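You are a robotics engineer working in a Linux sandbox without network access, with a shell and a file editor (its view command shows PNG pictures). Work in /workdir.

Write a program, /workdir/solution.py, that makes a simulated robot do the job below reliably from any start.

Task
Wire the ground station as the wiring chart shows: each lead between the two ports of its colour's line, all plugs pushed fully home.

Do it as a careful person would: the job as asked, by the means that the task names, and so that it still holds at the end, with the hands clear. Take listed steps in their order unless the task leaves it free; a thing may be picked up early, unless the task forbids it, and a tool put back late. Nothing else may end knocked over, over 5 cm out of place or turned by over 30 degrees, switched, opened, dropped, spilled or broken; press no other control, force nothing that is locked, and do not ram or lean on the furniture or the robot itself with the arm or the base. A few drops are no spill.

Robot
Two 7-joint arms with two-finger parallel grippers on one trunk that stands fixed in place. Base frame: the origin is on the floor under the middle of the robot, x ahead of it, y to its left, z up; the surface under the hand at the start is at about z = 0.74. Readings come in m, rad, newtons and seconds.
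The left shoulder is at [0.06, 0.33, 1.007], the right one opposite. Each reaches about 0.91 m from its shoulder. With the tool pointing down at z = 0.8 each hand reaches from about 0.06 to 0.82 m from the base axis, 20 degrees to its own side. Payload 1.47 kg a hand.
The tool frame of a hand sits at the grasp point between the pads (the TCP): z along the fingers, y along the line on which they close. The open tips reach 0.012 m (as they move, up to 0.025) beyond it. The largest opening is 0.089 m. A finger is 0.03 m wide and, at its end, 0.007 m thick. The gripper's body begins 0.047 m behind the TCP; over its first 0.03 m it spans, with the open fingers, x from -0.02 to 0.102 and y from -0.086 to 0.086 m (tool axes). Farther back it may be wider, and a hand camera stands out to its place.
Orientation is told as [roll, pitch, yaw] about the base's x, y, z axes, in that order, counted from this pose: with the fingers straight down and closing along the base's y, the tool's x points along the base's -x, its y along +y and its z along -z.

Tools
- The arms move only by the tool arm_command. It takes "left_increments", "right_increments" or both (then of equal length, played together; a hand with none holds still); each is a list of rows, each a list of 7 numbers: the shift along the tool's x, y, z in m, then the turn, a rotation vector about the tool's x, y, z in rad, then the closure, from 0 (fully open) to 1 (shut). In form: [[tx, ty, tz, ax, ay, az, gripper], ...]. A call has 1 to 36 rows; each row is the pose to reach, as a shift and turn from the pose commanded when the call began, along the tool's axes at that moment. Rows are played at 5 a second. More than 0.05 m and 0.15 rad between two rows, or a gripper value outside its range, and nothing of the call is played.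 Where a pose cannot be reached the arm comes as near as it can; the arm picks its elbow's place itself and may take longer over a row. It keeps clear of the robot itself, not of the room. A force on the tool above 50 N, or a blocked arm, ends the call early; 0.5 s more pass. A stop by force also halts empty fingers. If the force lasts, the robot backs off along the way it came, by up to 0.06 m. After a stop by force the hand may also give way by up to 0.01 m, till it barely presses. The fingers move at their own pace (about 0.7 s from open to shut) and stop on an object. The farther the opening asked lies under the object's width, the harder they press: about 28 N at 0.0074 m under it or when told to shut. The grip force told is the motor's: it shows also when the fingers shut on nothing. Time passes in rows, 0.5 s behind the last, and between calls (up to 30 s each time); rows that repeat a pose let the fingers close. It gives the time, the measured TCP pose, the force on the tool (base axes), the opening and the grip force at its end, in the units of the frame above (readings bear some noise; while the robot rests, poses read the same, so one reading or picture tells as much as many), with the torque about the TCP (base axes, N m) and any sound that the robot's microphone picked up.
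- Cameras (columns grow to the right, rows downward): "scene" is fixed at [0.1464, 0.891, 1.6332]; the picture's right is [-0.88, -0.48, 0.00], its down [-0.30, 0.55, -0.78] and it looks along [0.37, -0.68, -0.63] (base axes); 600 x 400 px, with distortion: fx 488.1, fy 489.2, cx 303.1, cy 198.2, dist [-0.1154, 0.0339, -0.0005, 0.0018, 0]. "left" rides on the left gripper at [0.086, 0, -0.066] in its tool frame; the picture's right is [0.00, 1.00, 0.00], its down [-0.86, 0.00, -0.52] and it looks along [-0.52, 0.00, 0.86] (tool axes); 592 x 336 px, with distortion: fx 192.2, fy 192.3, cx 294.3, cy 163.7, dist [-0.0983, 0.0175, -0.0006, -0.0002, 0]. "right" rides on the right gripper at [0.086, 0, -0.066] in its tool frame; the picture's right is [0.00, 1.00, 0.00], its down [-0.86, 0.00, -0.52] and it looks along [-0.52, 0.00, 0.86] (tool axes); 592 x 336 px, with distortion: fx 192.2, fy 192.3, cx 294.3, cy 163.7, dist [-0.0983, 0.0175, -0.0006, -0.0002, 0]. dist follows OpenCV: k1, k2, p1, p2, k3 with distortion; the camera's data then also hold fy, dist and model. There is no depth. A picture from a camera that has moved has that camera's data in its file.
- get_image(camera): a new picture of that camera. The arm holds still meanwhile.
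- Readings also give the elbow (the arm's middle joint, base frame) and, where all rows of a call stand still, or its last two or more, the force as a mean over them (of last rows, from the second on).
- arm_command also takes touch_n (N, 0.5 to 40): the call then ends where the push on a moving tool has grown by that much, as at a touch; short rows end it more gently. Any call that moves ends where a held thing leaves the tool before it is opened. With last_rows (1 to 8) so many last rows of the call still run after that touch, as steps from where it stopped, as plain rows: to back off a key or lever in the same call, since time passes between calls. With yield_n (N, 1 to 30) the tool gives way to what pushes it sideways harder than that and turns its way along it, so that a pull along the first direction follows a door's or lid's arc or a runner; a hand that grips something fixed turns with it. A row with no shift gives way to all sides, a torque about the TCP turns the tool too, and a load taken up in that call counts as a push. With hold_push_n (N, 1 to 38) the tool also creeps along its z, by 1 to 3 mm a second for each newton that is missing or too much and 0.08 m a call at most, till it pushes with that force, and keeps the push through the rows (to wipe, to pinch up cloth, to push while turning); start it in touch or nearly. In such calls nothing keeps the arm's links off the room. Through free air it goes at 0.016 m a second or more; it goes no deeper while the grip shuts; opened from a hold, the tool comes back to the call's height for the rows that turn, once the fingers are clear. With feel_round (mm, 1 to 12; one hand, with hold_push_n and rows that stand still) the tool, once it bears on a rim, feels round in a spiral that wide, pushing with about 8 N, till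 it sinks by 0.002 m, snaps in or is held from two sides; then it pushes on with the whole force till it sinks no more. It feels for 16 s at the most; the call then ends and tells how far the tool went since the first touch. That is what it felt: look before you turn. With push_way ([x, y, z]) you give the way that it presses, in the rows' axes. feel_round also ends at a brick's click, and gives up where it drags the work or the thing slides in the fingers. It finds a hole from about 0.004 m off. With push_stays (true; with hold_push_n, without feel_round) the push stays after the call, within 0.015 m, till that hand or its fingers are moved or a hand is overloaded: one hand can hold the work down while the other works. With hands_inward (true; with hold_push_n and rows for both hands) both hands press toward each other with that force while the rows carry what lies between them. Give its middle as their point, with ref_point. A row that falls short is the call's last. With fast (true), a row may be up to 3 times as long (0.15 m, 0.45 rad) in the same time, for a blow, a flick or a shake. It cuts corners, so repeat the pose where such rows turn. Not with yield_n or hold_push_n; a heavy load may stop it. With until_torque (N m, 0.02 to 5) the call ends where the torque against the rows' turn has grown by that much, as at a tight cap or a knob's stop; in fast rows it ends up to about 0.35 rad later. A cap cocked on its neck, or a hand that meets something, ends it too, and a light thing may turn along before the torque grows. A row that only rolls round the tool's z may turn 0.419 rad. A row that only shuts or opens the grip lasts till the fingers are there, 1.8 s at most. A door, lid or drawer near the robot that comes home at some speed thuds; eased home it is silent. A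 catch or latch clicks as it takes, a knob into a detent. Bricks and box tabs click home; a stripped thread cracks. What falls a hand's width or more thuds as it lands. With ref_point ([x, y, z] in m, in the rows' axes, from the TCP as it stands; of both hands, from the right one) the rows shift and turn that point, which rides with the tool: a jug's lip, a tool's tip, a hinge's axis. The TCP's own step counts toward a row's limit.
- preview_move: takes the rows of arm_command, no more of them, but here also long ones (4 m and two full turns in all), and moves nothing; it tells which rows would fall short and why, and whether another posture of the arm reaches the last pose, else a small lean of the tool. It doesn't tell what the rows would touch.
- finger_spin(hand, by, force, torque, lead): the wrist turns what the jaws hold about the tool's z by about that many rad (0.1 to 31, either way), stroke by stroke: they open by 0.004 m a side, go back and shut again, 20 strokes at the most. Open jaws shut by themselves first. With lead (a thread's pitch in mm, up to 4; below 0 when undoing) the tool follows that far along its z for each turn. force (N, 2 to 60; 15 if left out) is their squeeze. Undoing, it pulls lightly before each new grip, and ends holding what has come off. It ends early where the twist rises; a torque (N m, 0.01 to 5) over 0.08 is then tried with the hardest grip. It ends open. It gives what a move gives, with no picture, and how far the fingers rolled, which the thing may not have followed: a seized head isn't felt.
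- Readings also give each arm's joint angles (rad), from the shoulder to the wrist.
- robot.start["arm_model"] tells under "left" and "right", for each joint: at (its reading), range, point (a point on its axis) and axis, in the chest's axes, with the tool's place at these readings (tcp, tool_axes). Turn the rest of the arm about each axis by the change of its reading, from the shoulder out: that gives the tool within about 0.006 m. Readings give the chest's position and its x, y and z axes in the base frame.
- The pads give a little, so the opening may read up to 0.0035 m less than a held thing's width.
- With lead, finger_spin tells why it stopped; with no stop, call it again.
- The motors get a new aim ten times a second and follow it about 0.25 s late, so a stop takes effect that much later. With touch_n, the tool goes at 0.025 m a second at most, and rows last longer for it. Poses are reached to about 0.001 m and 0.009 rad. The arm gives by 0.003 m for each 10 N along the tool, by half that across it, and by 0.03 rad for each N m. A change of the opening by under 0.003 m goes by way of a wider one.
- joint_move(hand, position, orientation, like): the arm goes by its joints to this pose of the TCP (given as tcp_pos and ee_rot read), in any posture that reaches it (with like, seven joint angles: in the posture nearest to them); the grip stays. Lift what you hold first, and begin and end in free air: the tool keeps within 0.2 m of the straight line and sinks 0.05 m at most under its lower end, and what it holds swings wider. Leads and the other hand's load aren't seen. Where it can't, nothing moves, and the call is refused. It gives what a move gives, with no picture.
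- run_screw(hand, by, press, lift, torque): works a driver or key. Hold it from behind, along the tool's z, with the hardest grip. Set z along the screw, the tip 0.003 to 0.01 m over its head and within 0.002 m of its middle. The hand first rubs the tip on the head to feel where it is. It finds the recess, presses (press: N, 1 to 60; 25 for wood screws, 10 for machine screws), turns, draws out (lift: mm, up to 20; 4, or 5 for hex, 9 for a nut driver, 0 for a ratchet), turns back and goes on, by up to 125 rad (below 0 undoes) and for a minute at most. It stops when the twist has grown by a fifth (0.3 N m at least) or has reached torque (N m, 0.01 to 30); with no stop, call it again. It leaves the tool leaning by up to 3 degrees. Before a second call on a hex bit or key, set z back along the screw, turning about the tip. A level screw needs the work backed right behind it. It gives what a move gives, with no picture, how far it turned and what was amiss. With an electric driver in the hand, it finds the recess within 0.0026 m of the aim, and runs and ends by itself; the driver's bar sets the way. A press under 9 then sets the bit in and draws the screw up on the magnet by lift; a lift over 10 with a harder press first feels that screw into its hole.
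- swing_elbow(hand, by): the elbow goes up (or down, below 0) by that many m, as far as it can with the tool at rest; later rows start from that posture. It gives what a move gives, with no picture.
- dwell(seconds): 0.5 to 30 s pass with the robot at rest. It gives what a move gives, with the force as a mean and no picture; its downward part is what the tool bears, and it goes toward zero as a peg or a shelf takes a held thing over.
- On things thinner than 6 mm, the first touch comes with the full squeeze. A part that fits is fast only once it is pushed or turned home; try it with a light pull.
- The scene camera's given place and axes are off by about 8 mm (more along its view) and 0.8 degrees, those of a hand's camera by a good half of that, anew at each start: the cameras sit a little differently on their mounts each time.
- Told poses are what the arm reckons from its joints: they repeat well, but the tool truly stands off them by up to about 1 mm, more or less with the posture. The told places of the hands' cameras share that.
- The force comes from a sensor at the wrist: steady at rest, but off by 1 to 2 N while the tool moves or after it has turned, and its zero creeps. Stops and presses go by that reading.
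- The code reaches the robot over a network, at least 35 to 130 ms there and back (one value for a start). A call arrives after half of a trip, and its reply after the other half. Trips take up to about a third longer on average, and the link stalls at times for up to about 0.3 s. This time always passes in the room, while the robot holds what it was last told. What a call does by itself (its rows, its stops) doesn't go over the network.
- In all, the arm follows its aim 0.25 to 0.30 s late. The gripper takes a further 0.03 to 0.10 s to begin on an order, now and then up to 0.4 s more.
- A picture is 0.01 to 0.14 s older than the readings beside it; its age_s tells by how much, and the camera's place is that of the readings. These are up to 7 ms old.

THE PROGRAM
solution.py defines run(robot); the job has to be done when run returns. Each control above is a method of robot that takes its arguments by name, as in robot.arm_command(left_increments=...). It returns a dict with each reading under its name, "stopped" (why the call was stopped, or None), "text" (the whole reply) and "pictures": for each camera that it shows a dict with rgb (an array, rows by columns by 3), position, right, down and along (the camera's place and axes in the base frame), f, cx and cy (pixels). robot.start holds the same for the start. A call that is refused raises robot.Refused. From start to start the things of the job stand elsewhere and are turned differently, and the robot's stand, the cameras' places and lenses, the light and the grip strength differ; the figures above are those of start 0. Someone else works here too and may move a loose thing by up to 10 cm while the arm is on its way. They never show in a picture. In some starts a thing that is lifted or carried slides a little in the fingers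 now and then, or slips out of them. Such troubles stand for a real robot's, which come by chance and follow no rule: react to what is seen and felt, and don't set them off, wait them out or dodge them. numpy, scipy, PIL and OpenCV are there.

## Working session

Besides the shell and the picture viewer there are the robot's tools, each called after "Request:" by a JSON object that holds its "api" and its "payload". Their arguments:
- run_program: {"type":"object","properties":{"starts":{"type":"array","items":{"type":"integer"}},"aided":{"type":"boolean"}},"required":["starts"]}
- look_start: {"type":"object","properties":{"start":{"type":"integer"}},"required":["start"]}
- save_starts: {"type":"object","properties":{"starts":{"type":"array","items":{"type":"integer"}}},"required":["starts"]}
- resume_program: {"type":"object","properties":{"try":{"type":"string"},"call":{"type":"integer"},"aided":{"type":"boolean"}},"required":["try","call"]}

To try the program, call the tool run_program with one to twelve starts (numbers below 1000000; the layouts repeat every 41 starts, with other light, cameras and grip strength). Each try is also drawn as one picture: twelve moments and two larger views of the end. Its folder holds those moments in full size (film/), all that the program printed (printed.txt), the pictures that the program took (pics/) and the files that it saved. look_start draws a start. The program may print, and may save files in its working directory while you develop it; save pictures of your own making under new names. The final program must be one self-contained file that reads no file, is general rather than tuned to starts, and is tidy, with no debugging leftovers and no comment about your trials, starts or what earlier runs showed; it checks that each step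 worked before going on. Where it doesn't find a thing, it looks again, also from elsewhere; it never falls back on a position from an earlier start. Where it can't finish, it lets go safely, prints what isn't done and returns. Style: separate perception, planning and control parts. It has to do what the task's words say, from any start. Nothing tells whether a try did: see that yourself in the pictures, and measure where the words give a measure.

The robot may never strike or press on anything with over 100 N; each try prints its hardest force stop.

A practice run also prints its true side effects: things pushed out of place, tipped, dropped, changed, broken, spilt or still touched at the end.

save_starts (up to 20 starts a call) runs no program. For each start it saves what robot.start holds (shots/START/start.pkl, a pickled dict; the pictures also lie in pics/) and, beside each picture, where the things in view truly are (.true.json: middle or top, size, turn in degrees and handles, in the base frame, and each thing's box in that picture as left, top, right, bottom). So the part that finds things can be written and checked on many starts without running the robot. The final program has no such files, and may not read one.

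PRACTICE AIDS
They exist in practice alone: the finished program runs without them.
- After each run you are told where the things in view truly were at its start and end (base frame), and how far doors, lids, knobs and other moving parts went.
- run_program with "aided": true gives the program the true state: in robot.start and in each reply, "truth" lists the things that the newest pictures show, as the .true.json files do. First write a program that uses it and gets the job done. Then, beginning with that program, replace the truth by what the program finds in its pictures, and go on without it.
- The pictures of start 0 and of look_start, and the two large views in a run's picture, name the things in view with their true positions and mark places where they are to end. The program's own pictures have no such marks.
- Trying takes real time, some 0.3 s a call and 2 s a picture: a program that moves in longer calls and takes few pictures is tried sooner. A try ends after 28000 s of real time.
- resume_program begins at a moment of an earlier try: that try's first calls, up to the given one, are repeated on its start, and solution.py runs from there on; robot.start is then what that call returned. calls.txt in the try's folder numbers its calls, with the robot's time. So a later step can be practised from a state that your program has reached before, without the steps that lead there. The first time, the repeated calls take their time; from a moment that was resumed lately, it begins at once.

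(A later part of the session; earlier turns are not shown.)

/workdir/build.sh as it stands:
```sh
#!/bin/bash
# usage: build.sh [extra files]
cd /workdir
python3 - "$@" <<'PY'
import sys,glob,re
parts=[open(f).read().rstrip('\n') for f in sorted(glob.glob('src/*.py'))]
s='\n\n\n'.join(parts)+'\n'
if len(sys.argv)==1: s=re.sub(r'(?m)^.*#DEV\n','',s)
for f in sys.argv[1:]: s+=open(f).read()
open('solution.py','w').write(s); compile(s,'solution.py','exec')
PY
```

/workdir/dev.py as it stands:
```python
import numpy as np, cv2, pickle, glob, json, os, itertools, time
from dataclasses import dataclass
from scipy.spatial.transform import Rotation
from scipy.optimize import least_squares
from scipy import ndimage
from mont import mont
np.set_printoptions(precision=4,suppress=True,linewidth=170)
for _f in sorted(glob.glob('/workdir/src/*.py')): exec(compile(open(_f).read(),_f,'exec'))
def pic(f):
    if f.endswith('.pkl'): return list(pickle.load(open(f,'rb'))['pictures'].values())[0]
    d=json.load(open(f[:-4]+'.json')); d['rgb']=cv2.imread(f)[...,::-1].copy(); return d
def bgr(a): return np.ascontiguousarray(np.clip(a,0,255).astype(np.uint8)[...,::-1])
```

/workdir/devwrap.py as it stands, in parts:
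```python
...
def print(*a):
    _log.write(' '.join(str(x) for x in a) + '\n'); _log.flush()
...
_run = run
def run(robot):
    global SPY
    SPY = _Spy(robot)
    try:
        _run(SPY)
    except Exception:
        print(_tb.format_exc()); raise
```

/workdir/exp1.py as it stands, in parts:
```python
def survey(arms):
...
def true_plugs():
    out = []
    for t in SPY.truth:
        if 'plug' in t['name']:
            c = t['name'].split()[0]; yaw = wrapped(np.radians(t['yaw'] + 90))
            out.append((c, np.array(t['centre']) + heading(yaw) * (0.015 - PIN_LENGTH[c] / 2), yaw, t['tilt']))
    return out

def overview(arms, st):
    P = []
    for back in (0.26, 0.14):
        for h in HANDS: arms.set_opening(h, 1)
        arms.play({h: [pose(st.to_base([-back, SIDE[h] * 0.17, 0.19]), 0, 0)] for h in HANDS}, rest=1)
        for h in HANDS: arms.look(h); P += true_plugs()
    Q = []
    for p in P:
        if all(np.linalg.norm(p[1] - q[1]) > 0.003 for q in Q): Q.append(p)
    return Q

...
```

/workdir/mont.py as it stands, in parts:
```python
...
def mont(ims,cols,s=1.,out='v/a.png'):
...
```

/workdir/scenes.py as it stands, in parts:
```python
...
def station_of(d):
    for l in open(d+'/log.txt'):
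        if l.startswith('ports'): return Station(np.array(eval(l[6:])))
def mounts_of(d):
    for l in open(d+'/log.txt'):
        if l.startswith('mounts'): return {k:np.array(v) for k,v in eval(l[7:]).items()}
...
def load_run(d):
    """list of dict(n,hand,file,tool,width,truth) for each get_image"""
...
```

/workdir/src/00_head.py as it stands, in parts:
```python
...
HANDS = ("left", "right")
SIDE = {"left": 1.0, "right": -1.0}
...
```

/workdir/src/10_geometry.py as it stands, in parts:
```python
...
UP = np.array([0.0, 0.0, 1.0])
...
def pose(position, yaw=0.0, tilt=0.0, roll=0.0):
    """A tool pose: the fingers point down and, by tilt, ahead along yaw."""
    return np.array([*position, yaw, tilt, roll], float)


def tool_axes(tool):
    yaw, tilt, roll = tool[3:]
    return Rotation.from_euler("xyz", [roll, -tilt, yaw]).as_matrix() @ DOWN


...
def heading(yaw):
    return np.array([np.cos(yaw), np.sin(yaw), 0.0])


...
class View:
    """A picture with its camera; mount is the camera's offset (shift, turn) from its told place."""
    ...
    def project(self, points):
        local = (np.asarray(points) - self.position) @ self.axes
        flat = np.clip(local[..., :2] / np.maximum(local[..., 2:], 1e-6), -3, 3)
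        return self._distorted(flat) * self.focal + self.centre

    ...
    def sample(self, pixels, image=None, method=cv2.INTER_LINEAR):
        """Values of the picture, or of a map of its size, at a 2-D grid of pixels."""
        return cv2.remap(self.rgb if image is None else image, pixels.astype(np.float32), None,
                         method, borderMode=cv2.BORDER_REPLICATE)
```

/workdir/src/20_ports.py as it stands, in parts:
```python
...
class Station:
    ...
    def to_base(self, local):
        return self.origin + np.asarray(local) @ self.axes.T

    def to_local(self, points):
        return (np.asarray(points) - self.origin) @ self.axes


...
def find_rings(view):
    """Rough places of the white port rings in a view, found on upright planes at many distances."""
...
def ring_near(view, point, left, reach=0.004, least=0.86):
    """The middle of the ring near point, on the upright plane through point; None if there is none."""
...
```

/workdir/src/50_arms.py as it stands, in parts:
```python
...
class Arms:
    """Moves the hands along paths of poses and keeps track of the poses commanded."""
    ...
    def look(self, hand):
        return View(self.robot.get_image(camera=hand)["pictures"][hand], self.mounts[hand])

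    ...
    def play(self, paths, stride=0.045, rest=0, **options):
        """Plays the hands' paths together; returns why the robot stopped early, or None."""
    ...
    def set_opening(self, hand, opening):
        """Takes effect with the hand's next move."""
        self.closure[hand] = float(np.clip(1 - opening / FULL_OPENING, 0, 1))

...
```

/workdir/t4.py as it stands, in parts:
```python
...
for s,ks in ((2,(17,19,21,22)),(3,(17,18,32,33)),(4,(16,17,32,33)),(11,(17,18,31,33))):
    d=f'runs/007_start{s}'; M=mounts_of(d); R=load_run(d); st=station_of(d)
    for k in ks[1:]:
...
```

View /workdir/v/a.png

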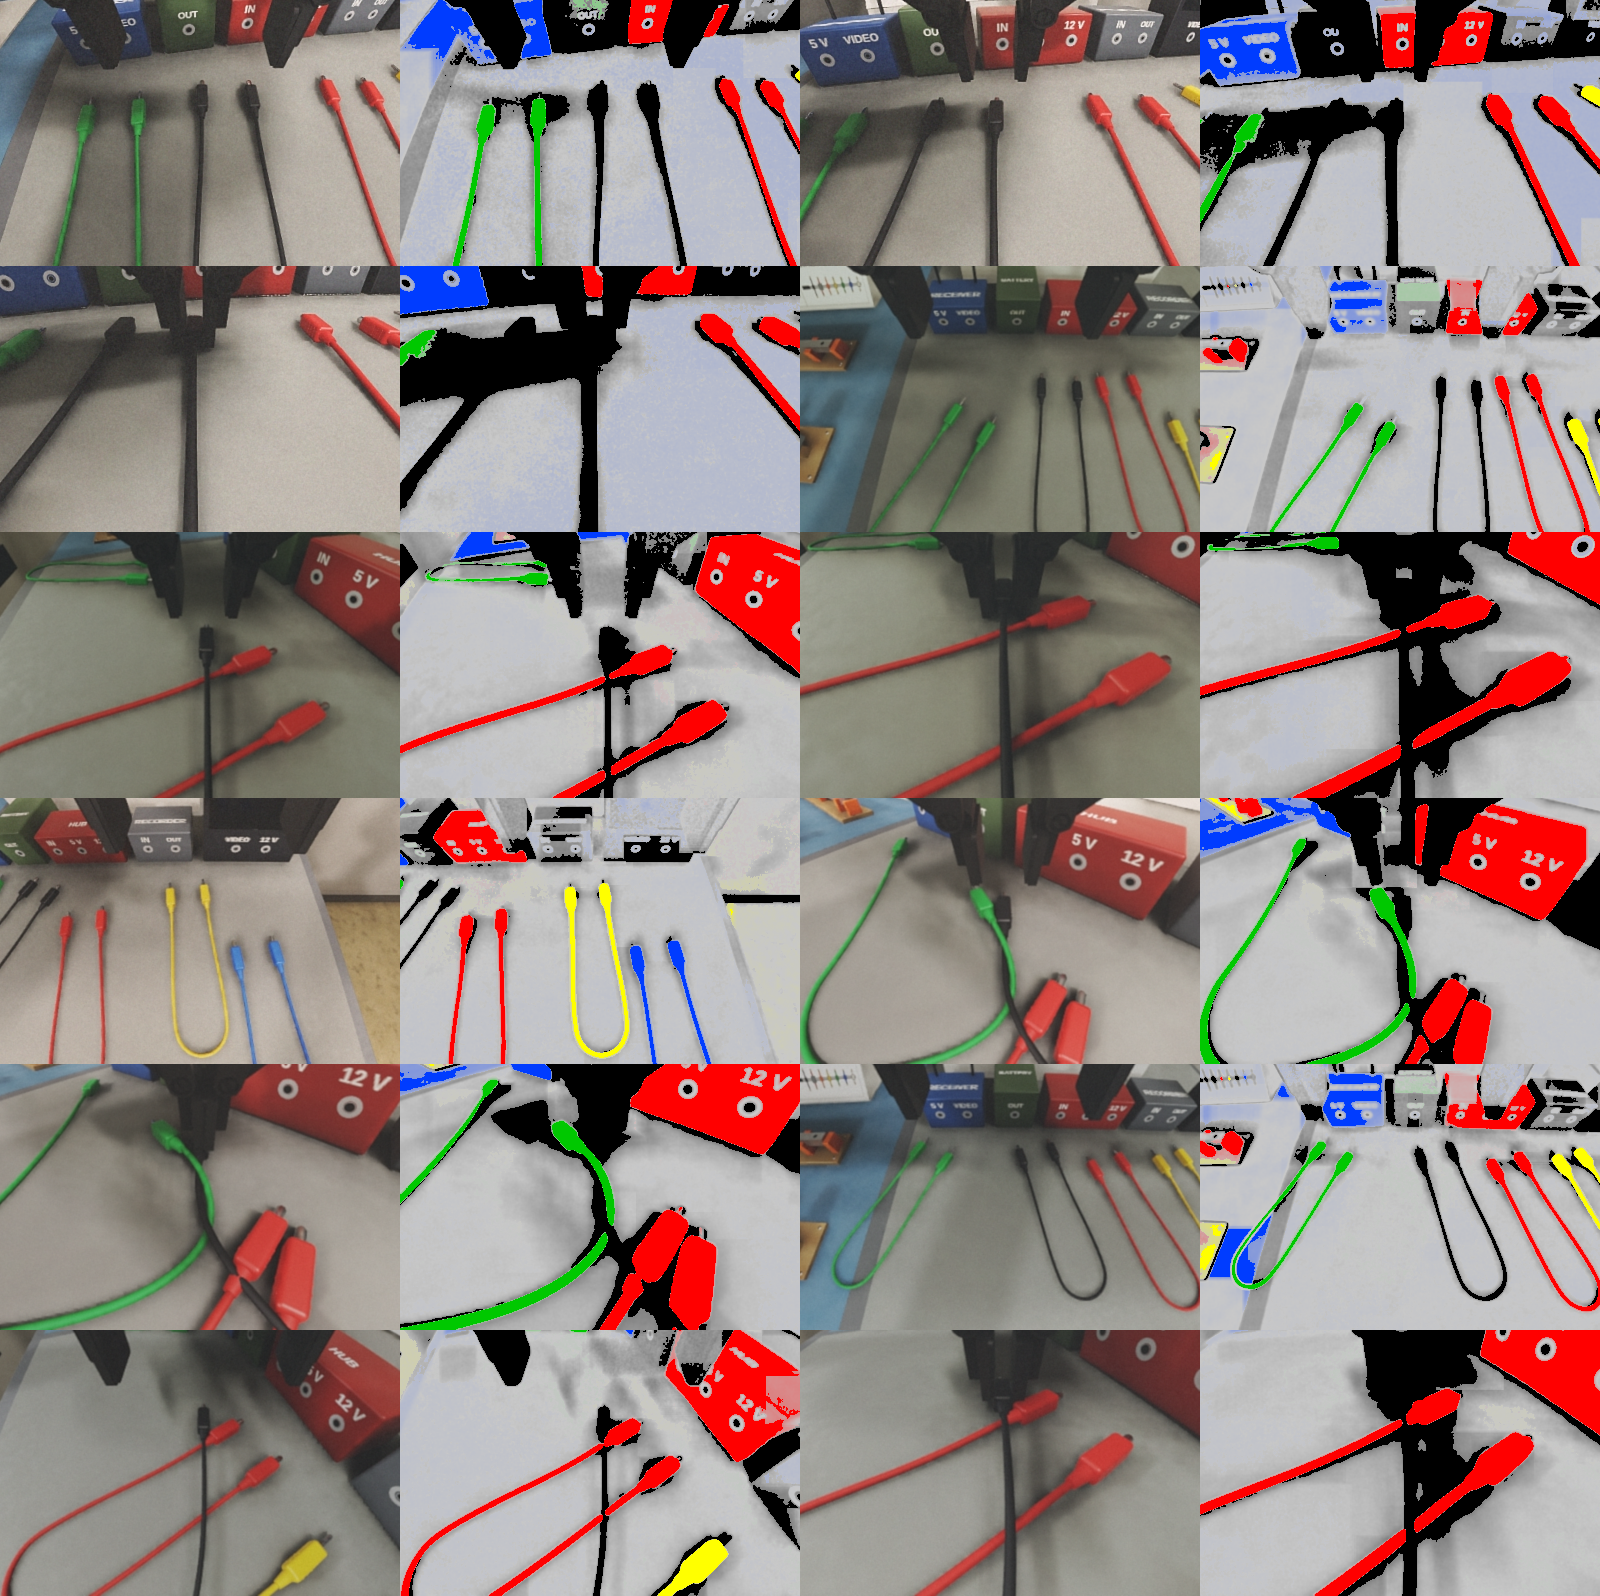

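```bash
cd /workdir && cat > t5.py <<'E'
from scenes import *
ims=[]
for s in (2,3,4,11):
    d=f'runs/007_start{s}'; M=mounts_of(d); R=load_run(d); st=station_of(d); k=0
    for r in R[14:]:
        if r['hand']=='scene' or r['tool'][2]<0.81: continue
        v=View(pic(r['file']),M[r['hand']])
        P=[np.array(t['centre']) for t in r['truth'] or [] if t['name']=='black plug' and t['centre'][2]<0.76]
        P=[p for p in P if np.linalg.norm((p-r['tool'][:3])[:2])<0.075]
        if not P: continue
        px=v.project(P[0]); dep=(P[0]-v.position)@v.axes[:,2]; h=int(192*0.035/dep)
        g=cv2.GaussianBlur(v.rgb.mean(2),(0,0),0.7)
        c=cv2.getRectSubPix(g,(2*h,2*h),tuple(map(float,px)))
        w=r['width']; f=v.project(r['tool'][:3]+np.array([[(0.015,sg*(w/2+0.005),z) for sg in(1,-1) for z in (-0.005,0,0.005)]])@tool_axes(r['tool']).T)
        fv=np.median(v.sample(f,g)); pv=c[h-2:h+2,h-2:h+2].mean()
        im=cv2.applyColorMap(np.clip((cv2.resize(c,(190,190),interpolation=cv2.INTER_CUBIC)-15)*2.2,0,255).astype(np.uint8),cv2.COLORMAP_TURBO)
        cv2.putText(im,f'{s} h{v.position[2]-0.74:.2f} f{fv:.0f} p{pv:.0f} m{c.max():.0f}',(2,12),0,0.42,(255,255,255)); ims.append(im); k+=1
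        if k==8: break
    ims+=[np.zeros((190,190,3),np.uint8)]*(8-k)
mont(ims,8,1)
E
python3 t5.py
```

```text
(no output)
```

View /workdir/v/a.png

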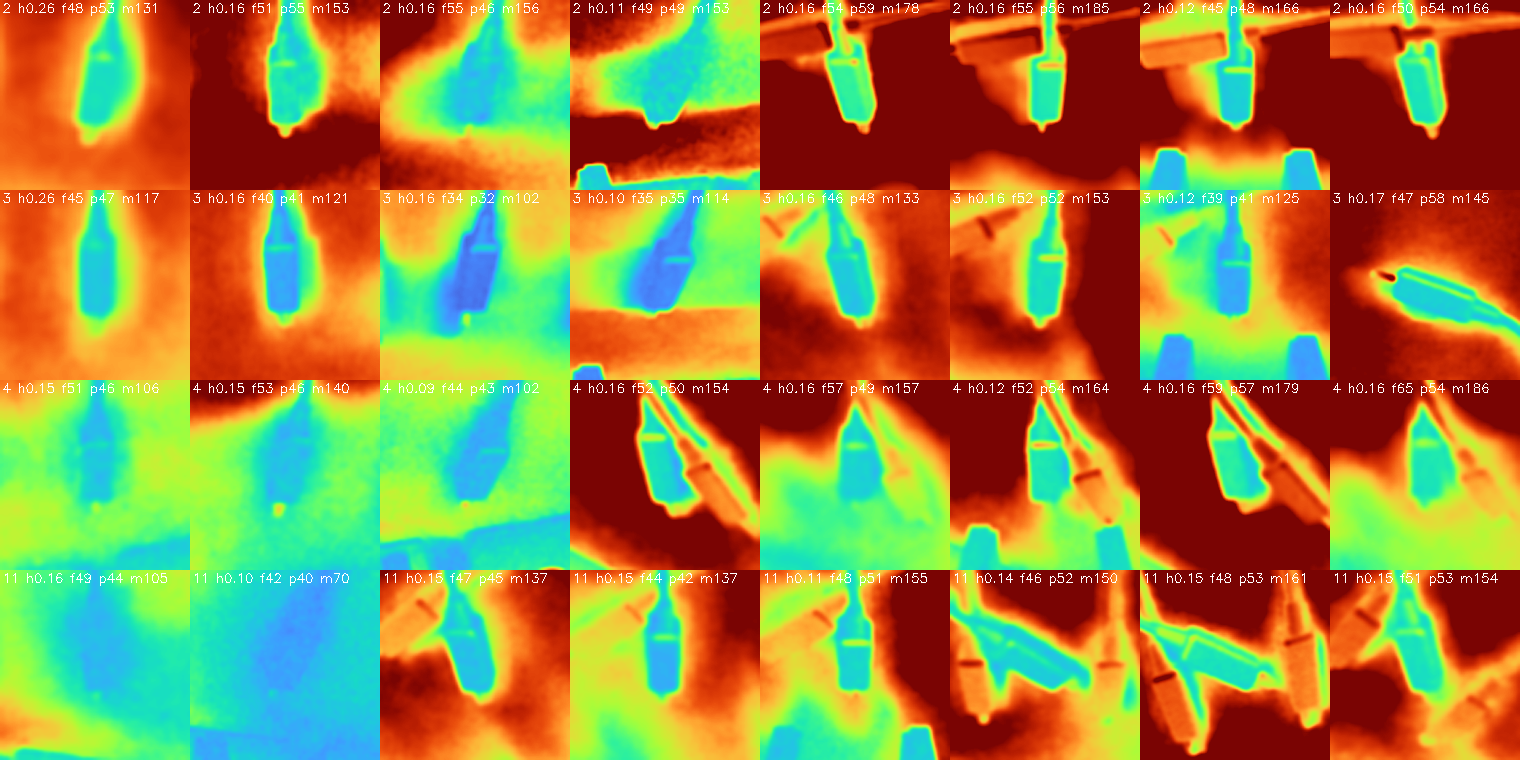

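```bash
cd /workdir && python3 - <<'E'
s=open('exp1.py').read()
head=s[:s.index('def overview')]
open('exp3.py','w').write(head+'''
def run(robot):
    arms = Arms(robot); st = survey(arms)
    for h in HANDS: arms.set_opening(h, 0.026)
    P = []
    for back, shift, tilt in ((0.11, 0.09, 0.1), (0.11, -0.09, 0.1), (0.28, -0.09, -0.1), (0.28, 0.09, -0.1)):
        arms.play({h: [pose(st.to_base([-back, shift + SIDE[h] * 0.18, 0.18]), 0, tilt)] for h in HANDS}, rest=1)
        for h in HANDS: arms.look(h); P += true_plugs()
    Q = []
    for p in P:
        if all(np.linalg.norm(p[1] - q[1]) > 0.003 for q in Q): Q.append(p)
    for h, cs in (('left', ['black']), ('right', ['yellow'])):
        o = HANDS[h == 'left']
        arms.play({o: [pose([0.38, SIDE[o] * 0.45, 1.05], 0, 0)], h: [pose([0.38, SIDE[h] * 0.15, 1.0], 0, 0)]})
        for c, front, yaw, tl in Q:
            if c not in cs: continue
            m = front - 0.015 * heading(yaw)
            print('PLUG', c, st.to_local(front), np.degrees(yaw), tl)
            for ahead, side, z in ((0.03, 0.07, 0.115), (0.03, -0.07, 0.115), (-0.035, 0, 0.075)):
                v = pose(m + ahead * heading(yaw) + side * heading(yaw + np.pi / 2) + z * UP, yaw, 0.42); v[0] = min(v[0], st.origin[0] - 0.06)
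                arms.play({h: [v]}, rest=1); arms.look(h)
''')
E
./build.sh exp3.py devwrap.py
```

```text
(no output)
```

Request:
{"api": "run_program", "payload": {"starts": [0,1,5,10,14,16], "aided": true}}

```text
start 0: the program crashed; ended at 18 s after 18 calls; force stops 0; side effects: none; picture: runs/010_start0/film.png
truly, at the start (base frame, m): red lead middle [0.386, -0.045, 0.744]; red plug middle [0.499, 0.007, 0.746], turned -76.0 degrees; red plug middle [0.509, -0.043, 0.746], turned -81.0 degrees; blue lead middle [0.464, -0.324, 0.742]; blue plug middle [0.551, -0.236, 0.746], turned -57.0 degrees; blue plug middle [0.579, -0.279, 0.746], turned -57.0 degrees; black lead middle [0.394, 0.113, 0.743]; black plug middle [0.506, 0.167, 0.746], turned -76.0 degrees; black plug middle [0.519, 0.116, 0.746], turned -76.0 degrees; yellow lead middle [0.467, -0.045, 0.743]; yellow plug middle [0.587, 0.001, 0.746], turned -81.0 degrees; yellow plug middle [0.592, -0.05, 0.746], turned -79.0 degrees; green lead middle [0.468, 0.249, 0.743]; green plug middle [0.592, 0.276, 0.746], turned -90.0 degrees; green plug middle [0.592, 0.224, 0.746], turned -90.0 degrees; signal booster middle [0.43, 0.454, 0.769], turned -90.0 degrees
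truly, at the end (base frame, m): red lead middle [0.386, -0.045, 0.744]; red plug middle [0.499, 0.007, 0.746], turned -76.0 degrees; red plug middle [0.509, -0.043, 0.746], turned -81.0 degrees; blue lead middle [0.464, -0.324, 0.742]; blue plug middle [0.551, -0.236, 0.746], turned -57.0 degrees; blue plug middle [0.579, -0.279, 0.746], turned -57.0 degrees; black lead middle [0.394, 0.113, 0.743]; black plug middle [0.506, 0.167, 0.746], turned -76.0 degrees; black plug middle [0.519, 0.116, 0.746], turned -76.0 degrees; yellow lead middle [0.467, -0.045, 0.743]; yellow plug middle [0.587, 0.001, 0.746], turned -81.0 degrees; yellow plug middle [0.592, -0.05, 0.746], turned -79.0 degrees; green lead middle [0.468, 0.249, 0.743]; green plug middle [0.592, 0.276, 0.746], turned -90.0 degrees; green plug middle [0.592, 0.224, 0.746], turned -90.0 degrees; signal booster middle [0.43, 0.454, 0.769], turned -90.0 degrees
Traceback (most recent call last):
  File "solution.py", line 504, in run
    _run(SPY)
    ~~~~^^^^^
  File "solution.py", line 451, in run
    arms = Arms(robot); st = survey(arms)
                             ~~~~~~^^^^^^
  File "solution.py", line 438, in survey
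    arms.mounts, ports = measure_ports(rings); print('mounts', {h: list(map(float, m.round(5))) for h, m in arms.mounts.items()}); print('ports', ports.round(5).tolist())
    ^^^^^^^^^^^^^^^^^^
TypeError: cannot unpack non-iterable NoneType object

start 1: the program crashed; ended at 17 s after 18 calls; force stops 0; side effects: none; picture: runs/010_start1/film.png
truly, at the start (base frame, m): red lead middle [0.342, 0.082, 0.743]; red plug middle [0.467, 0.077, 0.746], turned -105.0 degrees; red plug middle [0.454, 0.026, 0.746], turned -105.0 degrees; blue lead middle [0.345, -0.225, 0.743]; blue plug middle [0.434, -0.137, 0.746], turned -57.0 degrees; blue plug middle [0.462, -0.181, 0.746], turned -57.0 degrees; black lead middle [0.415, 0.102, 0.743]; black plug middle [0.536, 0.116, 0.746], turned -95.0 degrees; black plug middle [0.532, 0.064, 0.746], turned -95.0 degrees; yellow lead middle [0.356, -0.104, 0.743]; yellow plug middle [0.464, -0.04, 0.746], turned -71.0 degrees; yellow plug middle [0.481, -0.089, 0.746], turned -71.0 degrees; green lead middle [0.264, 0.185, 0.741]; green plug middle [0.385, 0.221, 0.746], turned -86.0 degrees; green plug middle [0.389, 0.169, 0.746], turned -86.0 degrees; signal booster middle [0.38, 0.504, 0.769], turned -90.0 degrees
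truly, at the end (base frame, m): red lead middle [0.342, 0.082, 0.743]; red plug middle [0.467, 0.077, 0.746], turned -105.0 degrees; red plug middle [0.454, 0.026, 0.746], turned -105.0 degrees; blue lead middle [0.345, -0.225, 0.743]; blue plug middle [0.434, -0.137, 0.746], turned -57.0 degrees; blue plug middle [0.462, -0.181, 0.746], turned -57.0 degrees; black lead middle [0.415, 0.102, 0.743]; black plug middle [0.536, 0.116, 0.746], turned -95.0 degrees; black plug middle [0.532, 0.064, 0.746], turned -95.0 degrees; yellow lead middle [0.356, -0.104, 0.743]; yellow plug middle [0.464, -0.04, 0.746], turned -71.0 degrees; yellow plug middle [0.481, -0.089, 0.746], turned -71.0 degrees; green lead middle [0.264, 0.185, 0.741]; green plug middle [0.385, 0.221, 0.746], turned -86.0 degrees; green plug middle [0.389, 0.169, 0.746], turned -86.0 degrees; wiring chart middle [0.819, 0.111, 0.903], turned -94.0 degrees
Traceback (most recent call last):
  File "solution.py", line 504, in run
    _run(SPY)
    ~~~~^^^^^
  File "solution.py", line 451, in run
    arms = Arms(robot); st = survey(arms)
                             ~~~~~~^^^^^^
  File "solution.py", line 438, in survey
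    arms.mounts, ports = measure_ports(rings); print('mounts', {h: list(map(float, m.round(5))) for h, m in arms.mounts.items()}); print('ports', ports.round(5).tolist())
    ^^^^^^^^^^^^^^^^^^
TypeError: cannot unpack non-iterable NoneType object

start 5: the program crashed; ended at 13 s after 16 calls; force stops 0; side effects: none; picture: runs/010_start5/film.png
truly, at the start (base frame, m): red lead middle [0.333, 0.145, 0.743]; red plug middle [0.447, 0.096, 0.746], turned -121.0 degrees; red plug middle [0.418, 0.053, 0.746], turned -127.0 degrees; blue lead middle [0.265, -0.012, 0.744]; blue plug middle [0.393, -0.023, 0.746], turned -102.0 degrees; blue plug middle [0.37, -0.069, 0.746], turned -109.0 degrees; black lead middle [0.295, 0.245, 0.743]; black plug middle [0.418, 0.208, 0.746], turned -111.0 degrees; black plug middle [0.392, 0.178, 0.746], turned -114.0 degrees; yellow lead middle [0.353, 0.012, 0.743]; yellow plug middle [0.479, -0.011, 0.746], turned -112.0 degrees; yellow plug middle [0.457, -0.057, 0.746], turned -110.0 degrees; green lead middle [0.342, 0.349, 0.743]; green plug middle [0.462, 0.403, 0.746], turned -74.0 degrees; green plug middle [0.462, 0.349, 0.746], turned -70.0 degrees; signal booster middle [0.33, 0.554, 0.769], turned -90.0 degrees
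truly, at the end (base frame, m): red lead middle [0.333, 0.145, 0.743]; red plug middle [0.447, 0.096, 0.746], turned -121.0 degrees; red plug middle [0.418, 0.053, 0.746], turned -127.0 degrees; blue lead middle [0.265, -0.012, 0.744]; blue plug middle [0.393, -0.023, 0.746], turned -102.0 degrees; blue plug middle [0.37, -0.069, 0.746], turned -109.0 degrees; black lead middle [0.295, 0.245, 0.743]; black plug middle [0.418, 0.208, 0.746], turned -111.0 degrees; black plug middle [0.392, 0.178, 0.746], turned -114.0 degrees; yellow lead middle [0.353, 0.012, 0.743]; yellow plug middle [0.479, -0.011, 0.746], turned -112.0 degrees; yellow plug middle [0.457, -0.057, 0.746], turned -110.0 degrees; green lead middle [0.342, 0.349, 0.743]; green plug middle [0.462, 0.403, 0.746], turned -74.0 degrees; green plug middle [0.462, 0.349, 0.746], turned -70.0 degrees; signal booster middle [0.33, 0.554, 0.769], turned -90.0 degrees
Traceback (most recent call last):
  File "solution.py", line 504, in run
    _run(SPY)
    ~~~~^^^^^
  File "solution.py", line 451, in run
    arms = Arms(robot); st = survey(arms)
                             ~~~~~~^^^^^^
  File "solution.py", line 436, in survey
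    arms.move({h: [pose([face - back, mid + SIDE[h] * y, z], SIDE[h] * yaw, tilt, SIDE[h] * roll)] for h in HANDS}, rest=2)
    ~~~~~~~~~^^^^^^^^^^^^^^^^^^^^^^^^^^^^^^^^^^^^^^^^^^^^^^^^^^^^^^^^^^^^^^^^^^^^^^^^^^^^^^^^^^^^^^^^^^^^^^^^^^^^^^^^^^^^^^
  File "solution.py", line 415, in move
    raise Blocked(stopped)
<run_path>.Blocked: the right hand fell short

start 10: the program ran to its end; ended at 54 s after 56 calls; force stops 0; side effects: none; picture: runs/010_start10/film.png
truly, at the start (base frame, m): red lead middle [0.357, -0.029, 0.743]; red plug middle [0.476, 0.008, 0.746], turned -85.0 degrees; red plug middle [0.48, -0.044, 0.746], turned -85.0 degrees; blue lead middle [0.285, -0.137, 0.742]; blue plug middle [0.402, -0.18, 0.746], turned -122.0 degrees; blue plug middle [0.374, -0.224, 0.746], turned -122.0 degrees; black lead middle [0.339, 0.129, 0.743]; black plug middle [0.463, 0.138, 0.746], turned -98.0 degrees; black plug middle [0.456, 0.087, 0.746], turned -98.0 degrees; yellow lead middle [0.376, -0.175, 0.747]; yellow plug middle [0.485, -0.116, 0.746], turned -72.0 degrees; yellow plug middle [0.501, -0.165, 0.746], turned -72.0 degrees; green lead middle [0.37, 0.31, 0.743]; green plug middle [0.495, 0.286, 0.746], turned -113.0 degrees; green plug middle [0.474, 0.238, 0.746], turned -113.0 degrees; signal booster middle [0.38, 0.454, 0.769], turned -90.0 degrees
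truly, at the end (base frame, m): red lead middle [0.357, -0.029, 0.743]; red plug middle [0.476, 0.008, 0.746], turned -85.0 degrees; red plug middle [0.48, -0.044, 0.746], turned -85.0 degrees; blue lead middle [0.285, -0.137, 0.742]; blue plug middle [0.402, -0.18, 0.746], turned -122.0 degrees; blue plug middle [0.374, -0.224, 0.746], turned -122.0 degrees; black lead middle [0.339, 0.129, 0.743]; black plug middle [0.463, 0.138, 0.746], turned -98.0 degrees; black plug middle [0.456, 0.087, 0.746], turned -98.0 degrees; yellow lead middle [0.376, -0.175, 0.747]; yellow plug middle [0.485, -0.116, 0.746], turned -72.0 degrees; yellow plug middle [0.501, -0.165, 0.746], turned -72.0 degrees; green lead middle [0.37, 0.31, 0.743]; green plug middle [0.495, 0.286, 0.746], turned -113.0 degrees; green plug middle [0.474, 0.238, 0.746], turned -113.0 degrees; signal booster middle [0.38, 0.454, 0.769], turned -90.0 degrees

start 14: the program ran to its end; ended at 48 s after 56 calls; force stops 0; side effects: none; picture: runs/010_start14/film.png
truly, at the start (base frame, m): red lead middle [0.421, -0.016, 0.744]; red plug middle [0.529, 0.042, 0.746], turned -74.0 degrees; red plug middle [0.543, -0.008, 0.746], turned -74.0 degrees; blue lead middle [0.424, -0.292, 0.743]; blue plug middle [0.541, -0.251, 0.746], turned -83.0 degrees; blue plug middle [0.548, -0.303, 0.746], turned -83.0 degrees; black lead middle [0.326, 0.132, 0.745]; black plug middle [0.45, 0.126, 0.746], turned -105.0 degrees; black plug middle [0.436, 0.075, 0.746], turned -105.0 degrees; yellow lead middle [0.295, -0.02, 0.742]; yellow plug middle [0.419, 0.005, 0.746], turned -90.0 degrees; yellow plug middle [0.419, -0.047, 0.746], turned -90.0 degrees; green lead middle [0.357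, 0.149, 0.743]; green plug middle [0.454, 0.231, 0.746], turned -62.0 degrees; green plug middle [0.479, 0.185, 0.746], turned -61.0 degrees; signal booster middle [0.38, 0.454, 0.769], turned -90.0 degrees
truly, at the end (base frame, m): red lead middle [0.421, -0.016, 0.744]; red plug middle [0.529, 0.042, 0.746], turned -74.0 degrees; red plug middle [0.543, -0.008, 0.746], turned -74.0 degrees; blue lead middle [0.424, -0.292, 0.743]; blue plug middle [0.541, -0.251, 0.746], turned -83.0 degrees; blue plug middle [0.548, -0.303, 0.746], turned -83.0 degrees; black lead middle [0.326, 0.132, 0.745]; black plug middle [0.45, 0.126, 0.746], turned -105.0 degrees; black plug middle [0.436, 0.075, 0.746], turned -105.0 degrees; yellow lead middle [0.295, -0.02, 0.742]; yellow plug middle [0.419, 0.005, 0.746], turned -90.0 degrees; yellow plug middle [0.419, -0.047, 0.746], turned -90.0 degrees; green lead middle [0.357, 0.149, 0.743]; green plug middle [0.454, 0.231, 0.746], turned -62.0 degrees; green plug middle [0.479, 0.185, 0.746], turned -61.0 degrees; wiring chart middle [0.824, 0.069, 0.903], turned -88.0 degrees

start 16: the program ran to its end; ended at 51 s after 56 calls; force stops 0; side effects: none; picture: runs/010_start16/film.png
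truly, at the start (base frame, m): red lead middle [0.357, 0.055, 0.743]; red plug middle [0.478, 0.082, 0.746], turned -83.0 degrees; red plug middle [0.479, 0.03, 0.746], turned -89.0 degrees; blue lead middle [0.411, -0.23, 0.743]; blue plug middle [0.52, -0.171, 0.746], turned -73.0 degrees; blue plug middle [0.535, -0.221, 0.746], turned -73.0 degrees; black lead middle [0.403, 0.071, 0.743]; black plug middle [0.502, 0.112, 0.746], turned -93.0 degrees; black plug middle [0.541, 0.063, 0.746], turned -81.0 degrees; yellow lead middle [0.418, -0.096, 0.743]; yellow plug middle [0.54, -0.064, 0.746], turned -87.0 degrees; yellow plug middle [0.543, -0.116, 0.746], turned -87.0 degrees; green lead middle [0.306, 0.169, 0.743]; green plug middle [0.425, 0.214, 0.746], turned -81.0 degrees; green plug middle [0.433, 0.162, 0.746], turned -81.0 degrees; signal booster middle [0.38, 0.504, 0.769], turned -90.0 degrees
truly, at the end (base frame, m): red lead middle [0.357, 0.055, 0.743]; red plug middle [0.478, 0.082, 0.746], turned -83.0 degrees; red plug middle [0.479, 0.03, 0.746], turned -89.0 degrees; blue lead middle [0.411, -0.23, 0.743]; blue plug middle [0.52, -0.171, 0.746], turned -73.0 degrees; blue plug middle [0.535, -0.221, 0.746], turned -73.0 degrees; black lead middle [0.403, 0.071, 0.743]; black plug middle [0.502, 0.112, 0.746], turned -93.0 degrees; black plug middle [0.541, 0.063, 0.746], turned -81.0 degrees; yellow lead middle [0.418, -0.096, 0.743]; yellow plug middle [0.54, -0.064, 0.746], turned -87.0 degrees; yellow plug middle [0.543, -0.116, 0.746], turned -87.0 degrees; green lead middle [0.306, 0.169, 0.743]; green plug middle [0.425, 0.214, 0.746], turned -81.0 degrees; green plug middle [0.433, 0.162, 0.746], turned -81.0 degrees; wiring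 chart middle [0.828, 0.071, 0.903], turned -89.0 degrees
```

```bash
cd /workdir && for s in 0 1 5; do grep -v image runs/010_start$s/log.txt | head -9 | cut -c1-260 | sed 's/ F\[[^]]*\] w0.0[0-9]*//g'; done; grep -h "short\|stopped\|reach" runs/010_start1[046]/log.txt | cut -c1-330| sed 's/ F\[[^]]*\] w0.0[0-9]*//g'; python3 - <<'E'
from scenes import *
ims=[]
for s in (0,1):
    R=load_run(f'runs/010_start{s}')
    for k,r in enumerate(R):
        v=View(pic(r['file'])); P=find_rings(v); print(s,r['hand'],sorted((round(float(p[1]),2),ring_near(v,p,heading(np.pi/2)) is not None and 1 or 0) for p in P))
        if k in(2,3): ims.append(bgr(v.rgb)[::-1,::-1])
mont(ims,2,1)
E
```

```text
  #1 arm t=1.9 real=1 l [0.3999,0.1902,0.9802] [-0.004,-0.45,0.0] e1.26 r [0.3999,-0.1905,0.9801] [0.003,-0.448,-0.005] e1.25    
rough [[ 0.6305  0.6305  0.637   0.6362  0.6363  0.6362  0.6362  0.6361  0.632   0.6373  0.6373]
 [ 0.2828  0.2397  0.1599  0.0863  0.0431 -0.0009 -0.0686 -0.1119 -0.1975 -0.2156 -0.2633]
 [ 0.774   0.774   0.774   0.774   0.774   0.774   0.774   0.774   0.774   0.774   0.774 ]]
  #4 arm t=4.4 real=5 l [0.5362,0.1595,0.8596] [0.0,-0.546,0.002] e1.29 r [0.5361,-0.1404,0.8596] [-0.004,-0.553,0.002] e1.29    
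  #7 arm t=10.6 real=13 l [0.516,0.2295,0.86] [0.0,-0.302,-0.453] e1.23 r [0.5157,-0.2108,0.8601] [-0.001,-0.304,0.454] e1.25    
  #10 arm t=13.1 real=17 l [0.5361,0.2096,0.8499] [0.251,-0.496,-0.004] e1.28 r [0.5365,-0.191,0.8502] [-0.255,-0.501,0.0] e1.28    
  #13 arm t=15.6 real=20 l [0.5162,0.1999,0.8596] [-0.002,-0.351,0.447] e1.28 r [0.5158,-0.1807,0.8599] [-0.004,-0.351,-0.45] e1.29    
  #16 arm t=18.1 real=24 l [0.5361,0.2096,0.8496] [-0.248,-0.505,0.0] e1.24 r [0.5362,-0.1908,0.8504] [0.255,-0.503,-0.003] e1.27    
  #1 arm t=2.2 real=2 l [0.4002,0.1908,0.9801] [0.002,-0.452,0.003] e1.13 r [0.4004,-0.1899,0.9798] [-0.005,-0.445,0.004] e1.27    
rough [[ 0.5923  0.5923  0.5924  0.5697  0.5697  0.5709  0.5721  0.5733  0.5745  0.5758]
 [ 0.3229  0.279   0.2028  0.1383  0.0943  0.0505 -0.0172 -0.0604 -0.1563 -0.2045]
 [ 0.774   0.774   0.774   0.774   0.774   0.774   0.774   0.774   0.774   0.774 ]]
  #4 arm t=4.6 real=7 l [0.4734,0.2091,0.8601] [-0.002,-0.55,0.004] e1.15 r [0.4742,-0.0907,0.86] [0.003,-0.548,-0.005] e1.30    
  #7 arm t=7.3 real=11 l [0.4539,0.2792,0.8604] [-0.002,-0.304,-0.445] e1.21 r [0.4539,-0.1607,0.8605] [0.005,-0.3,0.445] e1.30    
  #10 arm t=9.9 real=16 l [0.4741,0.2601,0.8503] [0.253,-0.506,0.0] e1.11 r [0.4744,-0.1401,0.8508] [-0.253,-0.503,0.002] e1.30    
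  #13 arm t=12.4 real=20 l [0.4541,0.2492,0.8601] [-0.002,-0.353,0.452] e1.13 r [0.4536,-0.1306,0.8599] [0.0,-0.353,-0.454] e1.30    
  #16 arm t=16.3 real=25 l [0.474,0.2594,0.8501] [-0.248,-0.498,0.002] e1.21 r [0.4739,-0.1407,0.8506] [0.25,-0.499,-0.002] e1.27    
  #1 arm t=2.2 real=2 l [0.3998,0.1902,0.9798] [-0.002,-0.452,0.0] e1.14 r [0.4001,-0.1899,0.9805] [0.0,-0.446,-0.002] e1.27    
rough [[ 0.5286  0.5318  0.5318  0.5318  0.5351  0.5318  0.5351  0.5351]
 [ 0.2584  0.1866  0.1435  0.0999  0.0291 -0.0103 -0.1107 -0.1593]
 [ 0.774   0.774   0.774   0.774   0.774   0.774   0.774   0.774 ]]
  #4 arm t=4.3 real=6 l [0.4324,0.1999,0.8603] [0.003,-0.548,-0.005] e1.15 r [0.4322,-0.1001,0.8601] [0.002,-0.55,0.004] e1.30    
  #7 arm t=6.7 real=10 l [0.4117,0.2696,0.8601] [-0.003,-0.304,-0.445] e1.21 r [0.4119,-0.1703,0.8606] [0.003,-0.298,0.452] e1.30    
  #10 arm t=9.0 real=15 l [0.4322,0.2497,0.8499] [0.249,-0.502,-0.003] e1.11 r [0.4322,-0.1502,0.8501] [-0.246,-0.501,-0.002] e1.30    
  #13 arm t=11.4 real=19 l [0.4124,0.2397,0.8599] [0.001,-0.351,0.452] e1.04 r [0.4125,-0.1404,0.8603] [-0.002,-0.353,-0.443] e1.30    
  #16 arm t=13.1 real=22 l [0.4226,0.2449,0.8553] [-0.131,-0.429,0.218] e1.06 r [0.4238,-0.1464,0.854] [0.149,-0.441,-0.178] e1.30    left hand out of reach, approached as far as the arm can: row 3 (row 3: the
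  #44 arm t=37.1 real=58 l [0.3948,0.1658,0.8721] [0.007,-0.325,-0.199] e1.29 r [0.3803,-0.3224,1.0284] [0.003,-0.002,0.0] e1.24    left hand out of reach, approached as far as the arm can: row 3 (row 3: joint 1, 7 at its end (1 is at the shoulder); short by 0.034 m and 0.035 rad)
0 left [(-0.2, 1), (-0.1, 1), (-0.06, 1), (0.01, 1), (0.05, 1), (0.09, 1), (0.16, 1), (0.24, 1), (0.28, 1)]
0 right [(-0.26, 1), (-0.22, 1), (-0.12, 1), (-0.08, 1), (-0.01, 1), (0.04, 1), (0.08, 1), (0.16, 1)]
0 left [(-0.19, 1), (-0.1, 1), (-0.06, 1), (0.01, 1), (0.05, 1), (0.09, 1), (0.16, 1), (0.24, 1), (0.28, 1)]
0 right [(-0.26, 1), (-0.22, 1), (-0.12, 1), (-0.08, 1), (-0.01, 1), (0.03, 1), (0.08, 1), (0.16, 1), (0.24, 1)]
0 left [(-0.09, 1), (-0.05, 1), (0.1, 1), (0.17, 1), (0.24, 1), (0.28, 1)]
0 right [(-0.26, 1), (-0.21, 1), (-0.12, 1), (-0.08, 1), (0.08, 1)]
0 left [(0.01, 1), (0.05, 1), (0.09, 1), (0.17, 1), (0.24, 1), (0.28, 1)]
0 right [(-0.26, 1), (-0.22, 1), (-0.12, 1), (-0.08, 1), (-0.01, 1), (0.04, 1)]
0 left [(0.01, 1), (0.05, 1), (0.09, 1), (0.16, 1), (0.24, 1), (0.28, 1)]
0 right [(-0.26, 1), (-0.22, 1), (-0.12, 1), (-0.08, 1), (-0.01, 1), (0.03, 1)]
0 left [(-0.18, 1), (-0.09, 1), (-0.05, 1), (0.01, 1), (0.06, 1), (0.1, 1), (0.17, 1), (0.24, 1), (0.28, 1)]
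0 right [(-0.26, 1), (-0.21, 1), (-0.12, 1), (-0.08, 1), (-0.01, 1), (0.03, 1), (0.08, 1), (0.15, 1)]
1 left [(0.2, 1), (0.28, 1), (0.32, 1)]
1 right [(-0.2, 1), (-0.16, 1), (-0.06, 1), (-0.02, 1), (0.05, 1), (0.09, 1), (0.14, 1)]
1 left [(-0.18, 1), (-0.08, 1), (-0.03, 1), (0.04, 1), (0.08, 1), (0.13, 1), (0.2, 1), (0.28, 1), (0.32, 1)]
1 right [(-0.21, 1), (-0.16, 1), (-0.06, 1), (-0.02, 1), (0.05, 1), (0.09, 1), (0.14, 1), (0.21, 1), (0.28, 1)]
1 left [(0.08, 1), (0.12, 1), (0.2, 1), (0.28, 1), (0.32, 1)]
1 right [(-0.21, 1), (-0.16, 1), (-0.06, 1), (-0.02, 1)]
1 left [(0.04, 1), (0.08, 1), (0.13, 1), (0.2, 1), (0.28, 1), (0.32, 1)]
1 right [(-0.2, 1), (-0.16, 1), (-0.02, 1), (0.05, 1), (0.09, 1)]
1 left [(0.04, 1), (0.09, 1), (0.13, 1), (0.21, 1), (0.28, 1), (0.33, 1)]
1 right [(-0.2, 1), (-0.15, 1), (-0.06, 1), (-0.01, 1), (0.06, 1), (0.1, 0)]
1 left [(-0.09, 0), (-0.04, 1), (0.03, 1), (0.08, 1), (0.12, 1), (0.2, 1), (0.28, 1), (0.32, 1)]
1 right [(-0.21, 1), (-0.16, 1), (-0.06, 1), (-0.02, 1), (0.05, 1), (0.09, 1), (0.14, 1), (0.21, 1)]
```

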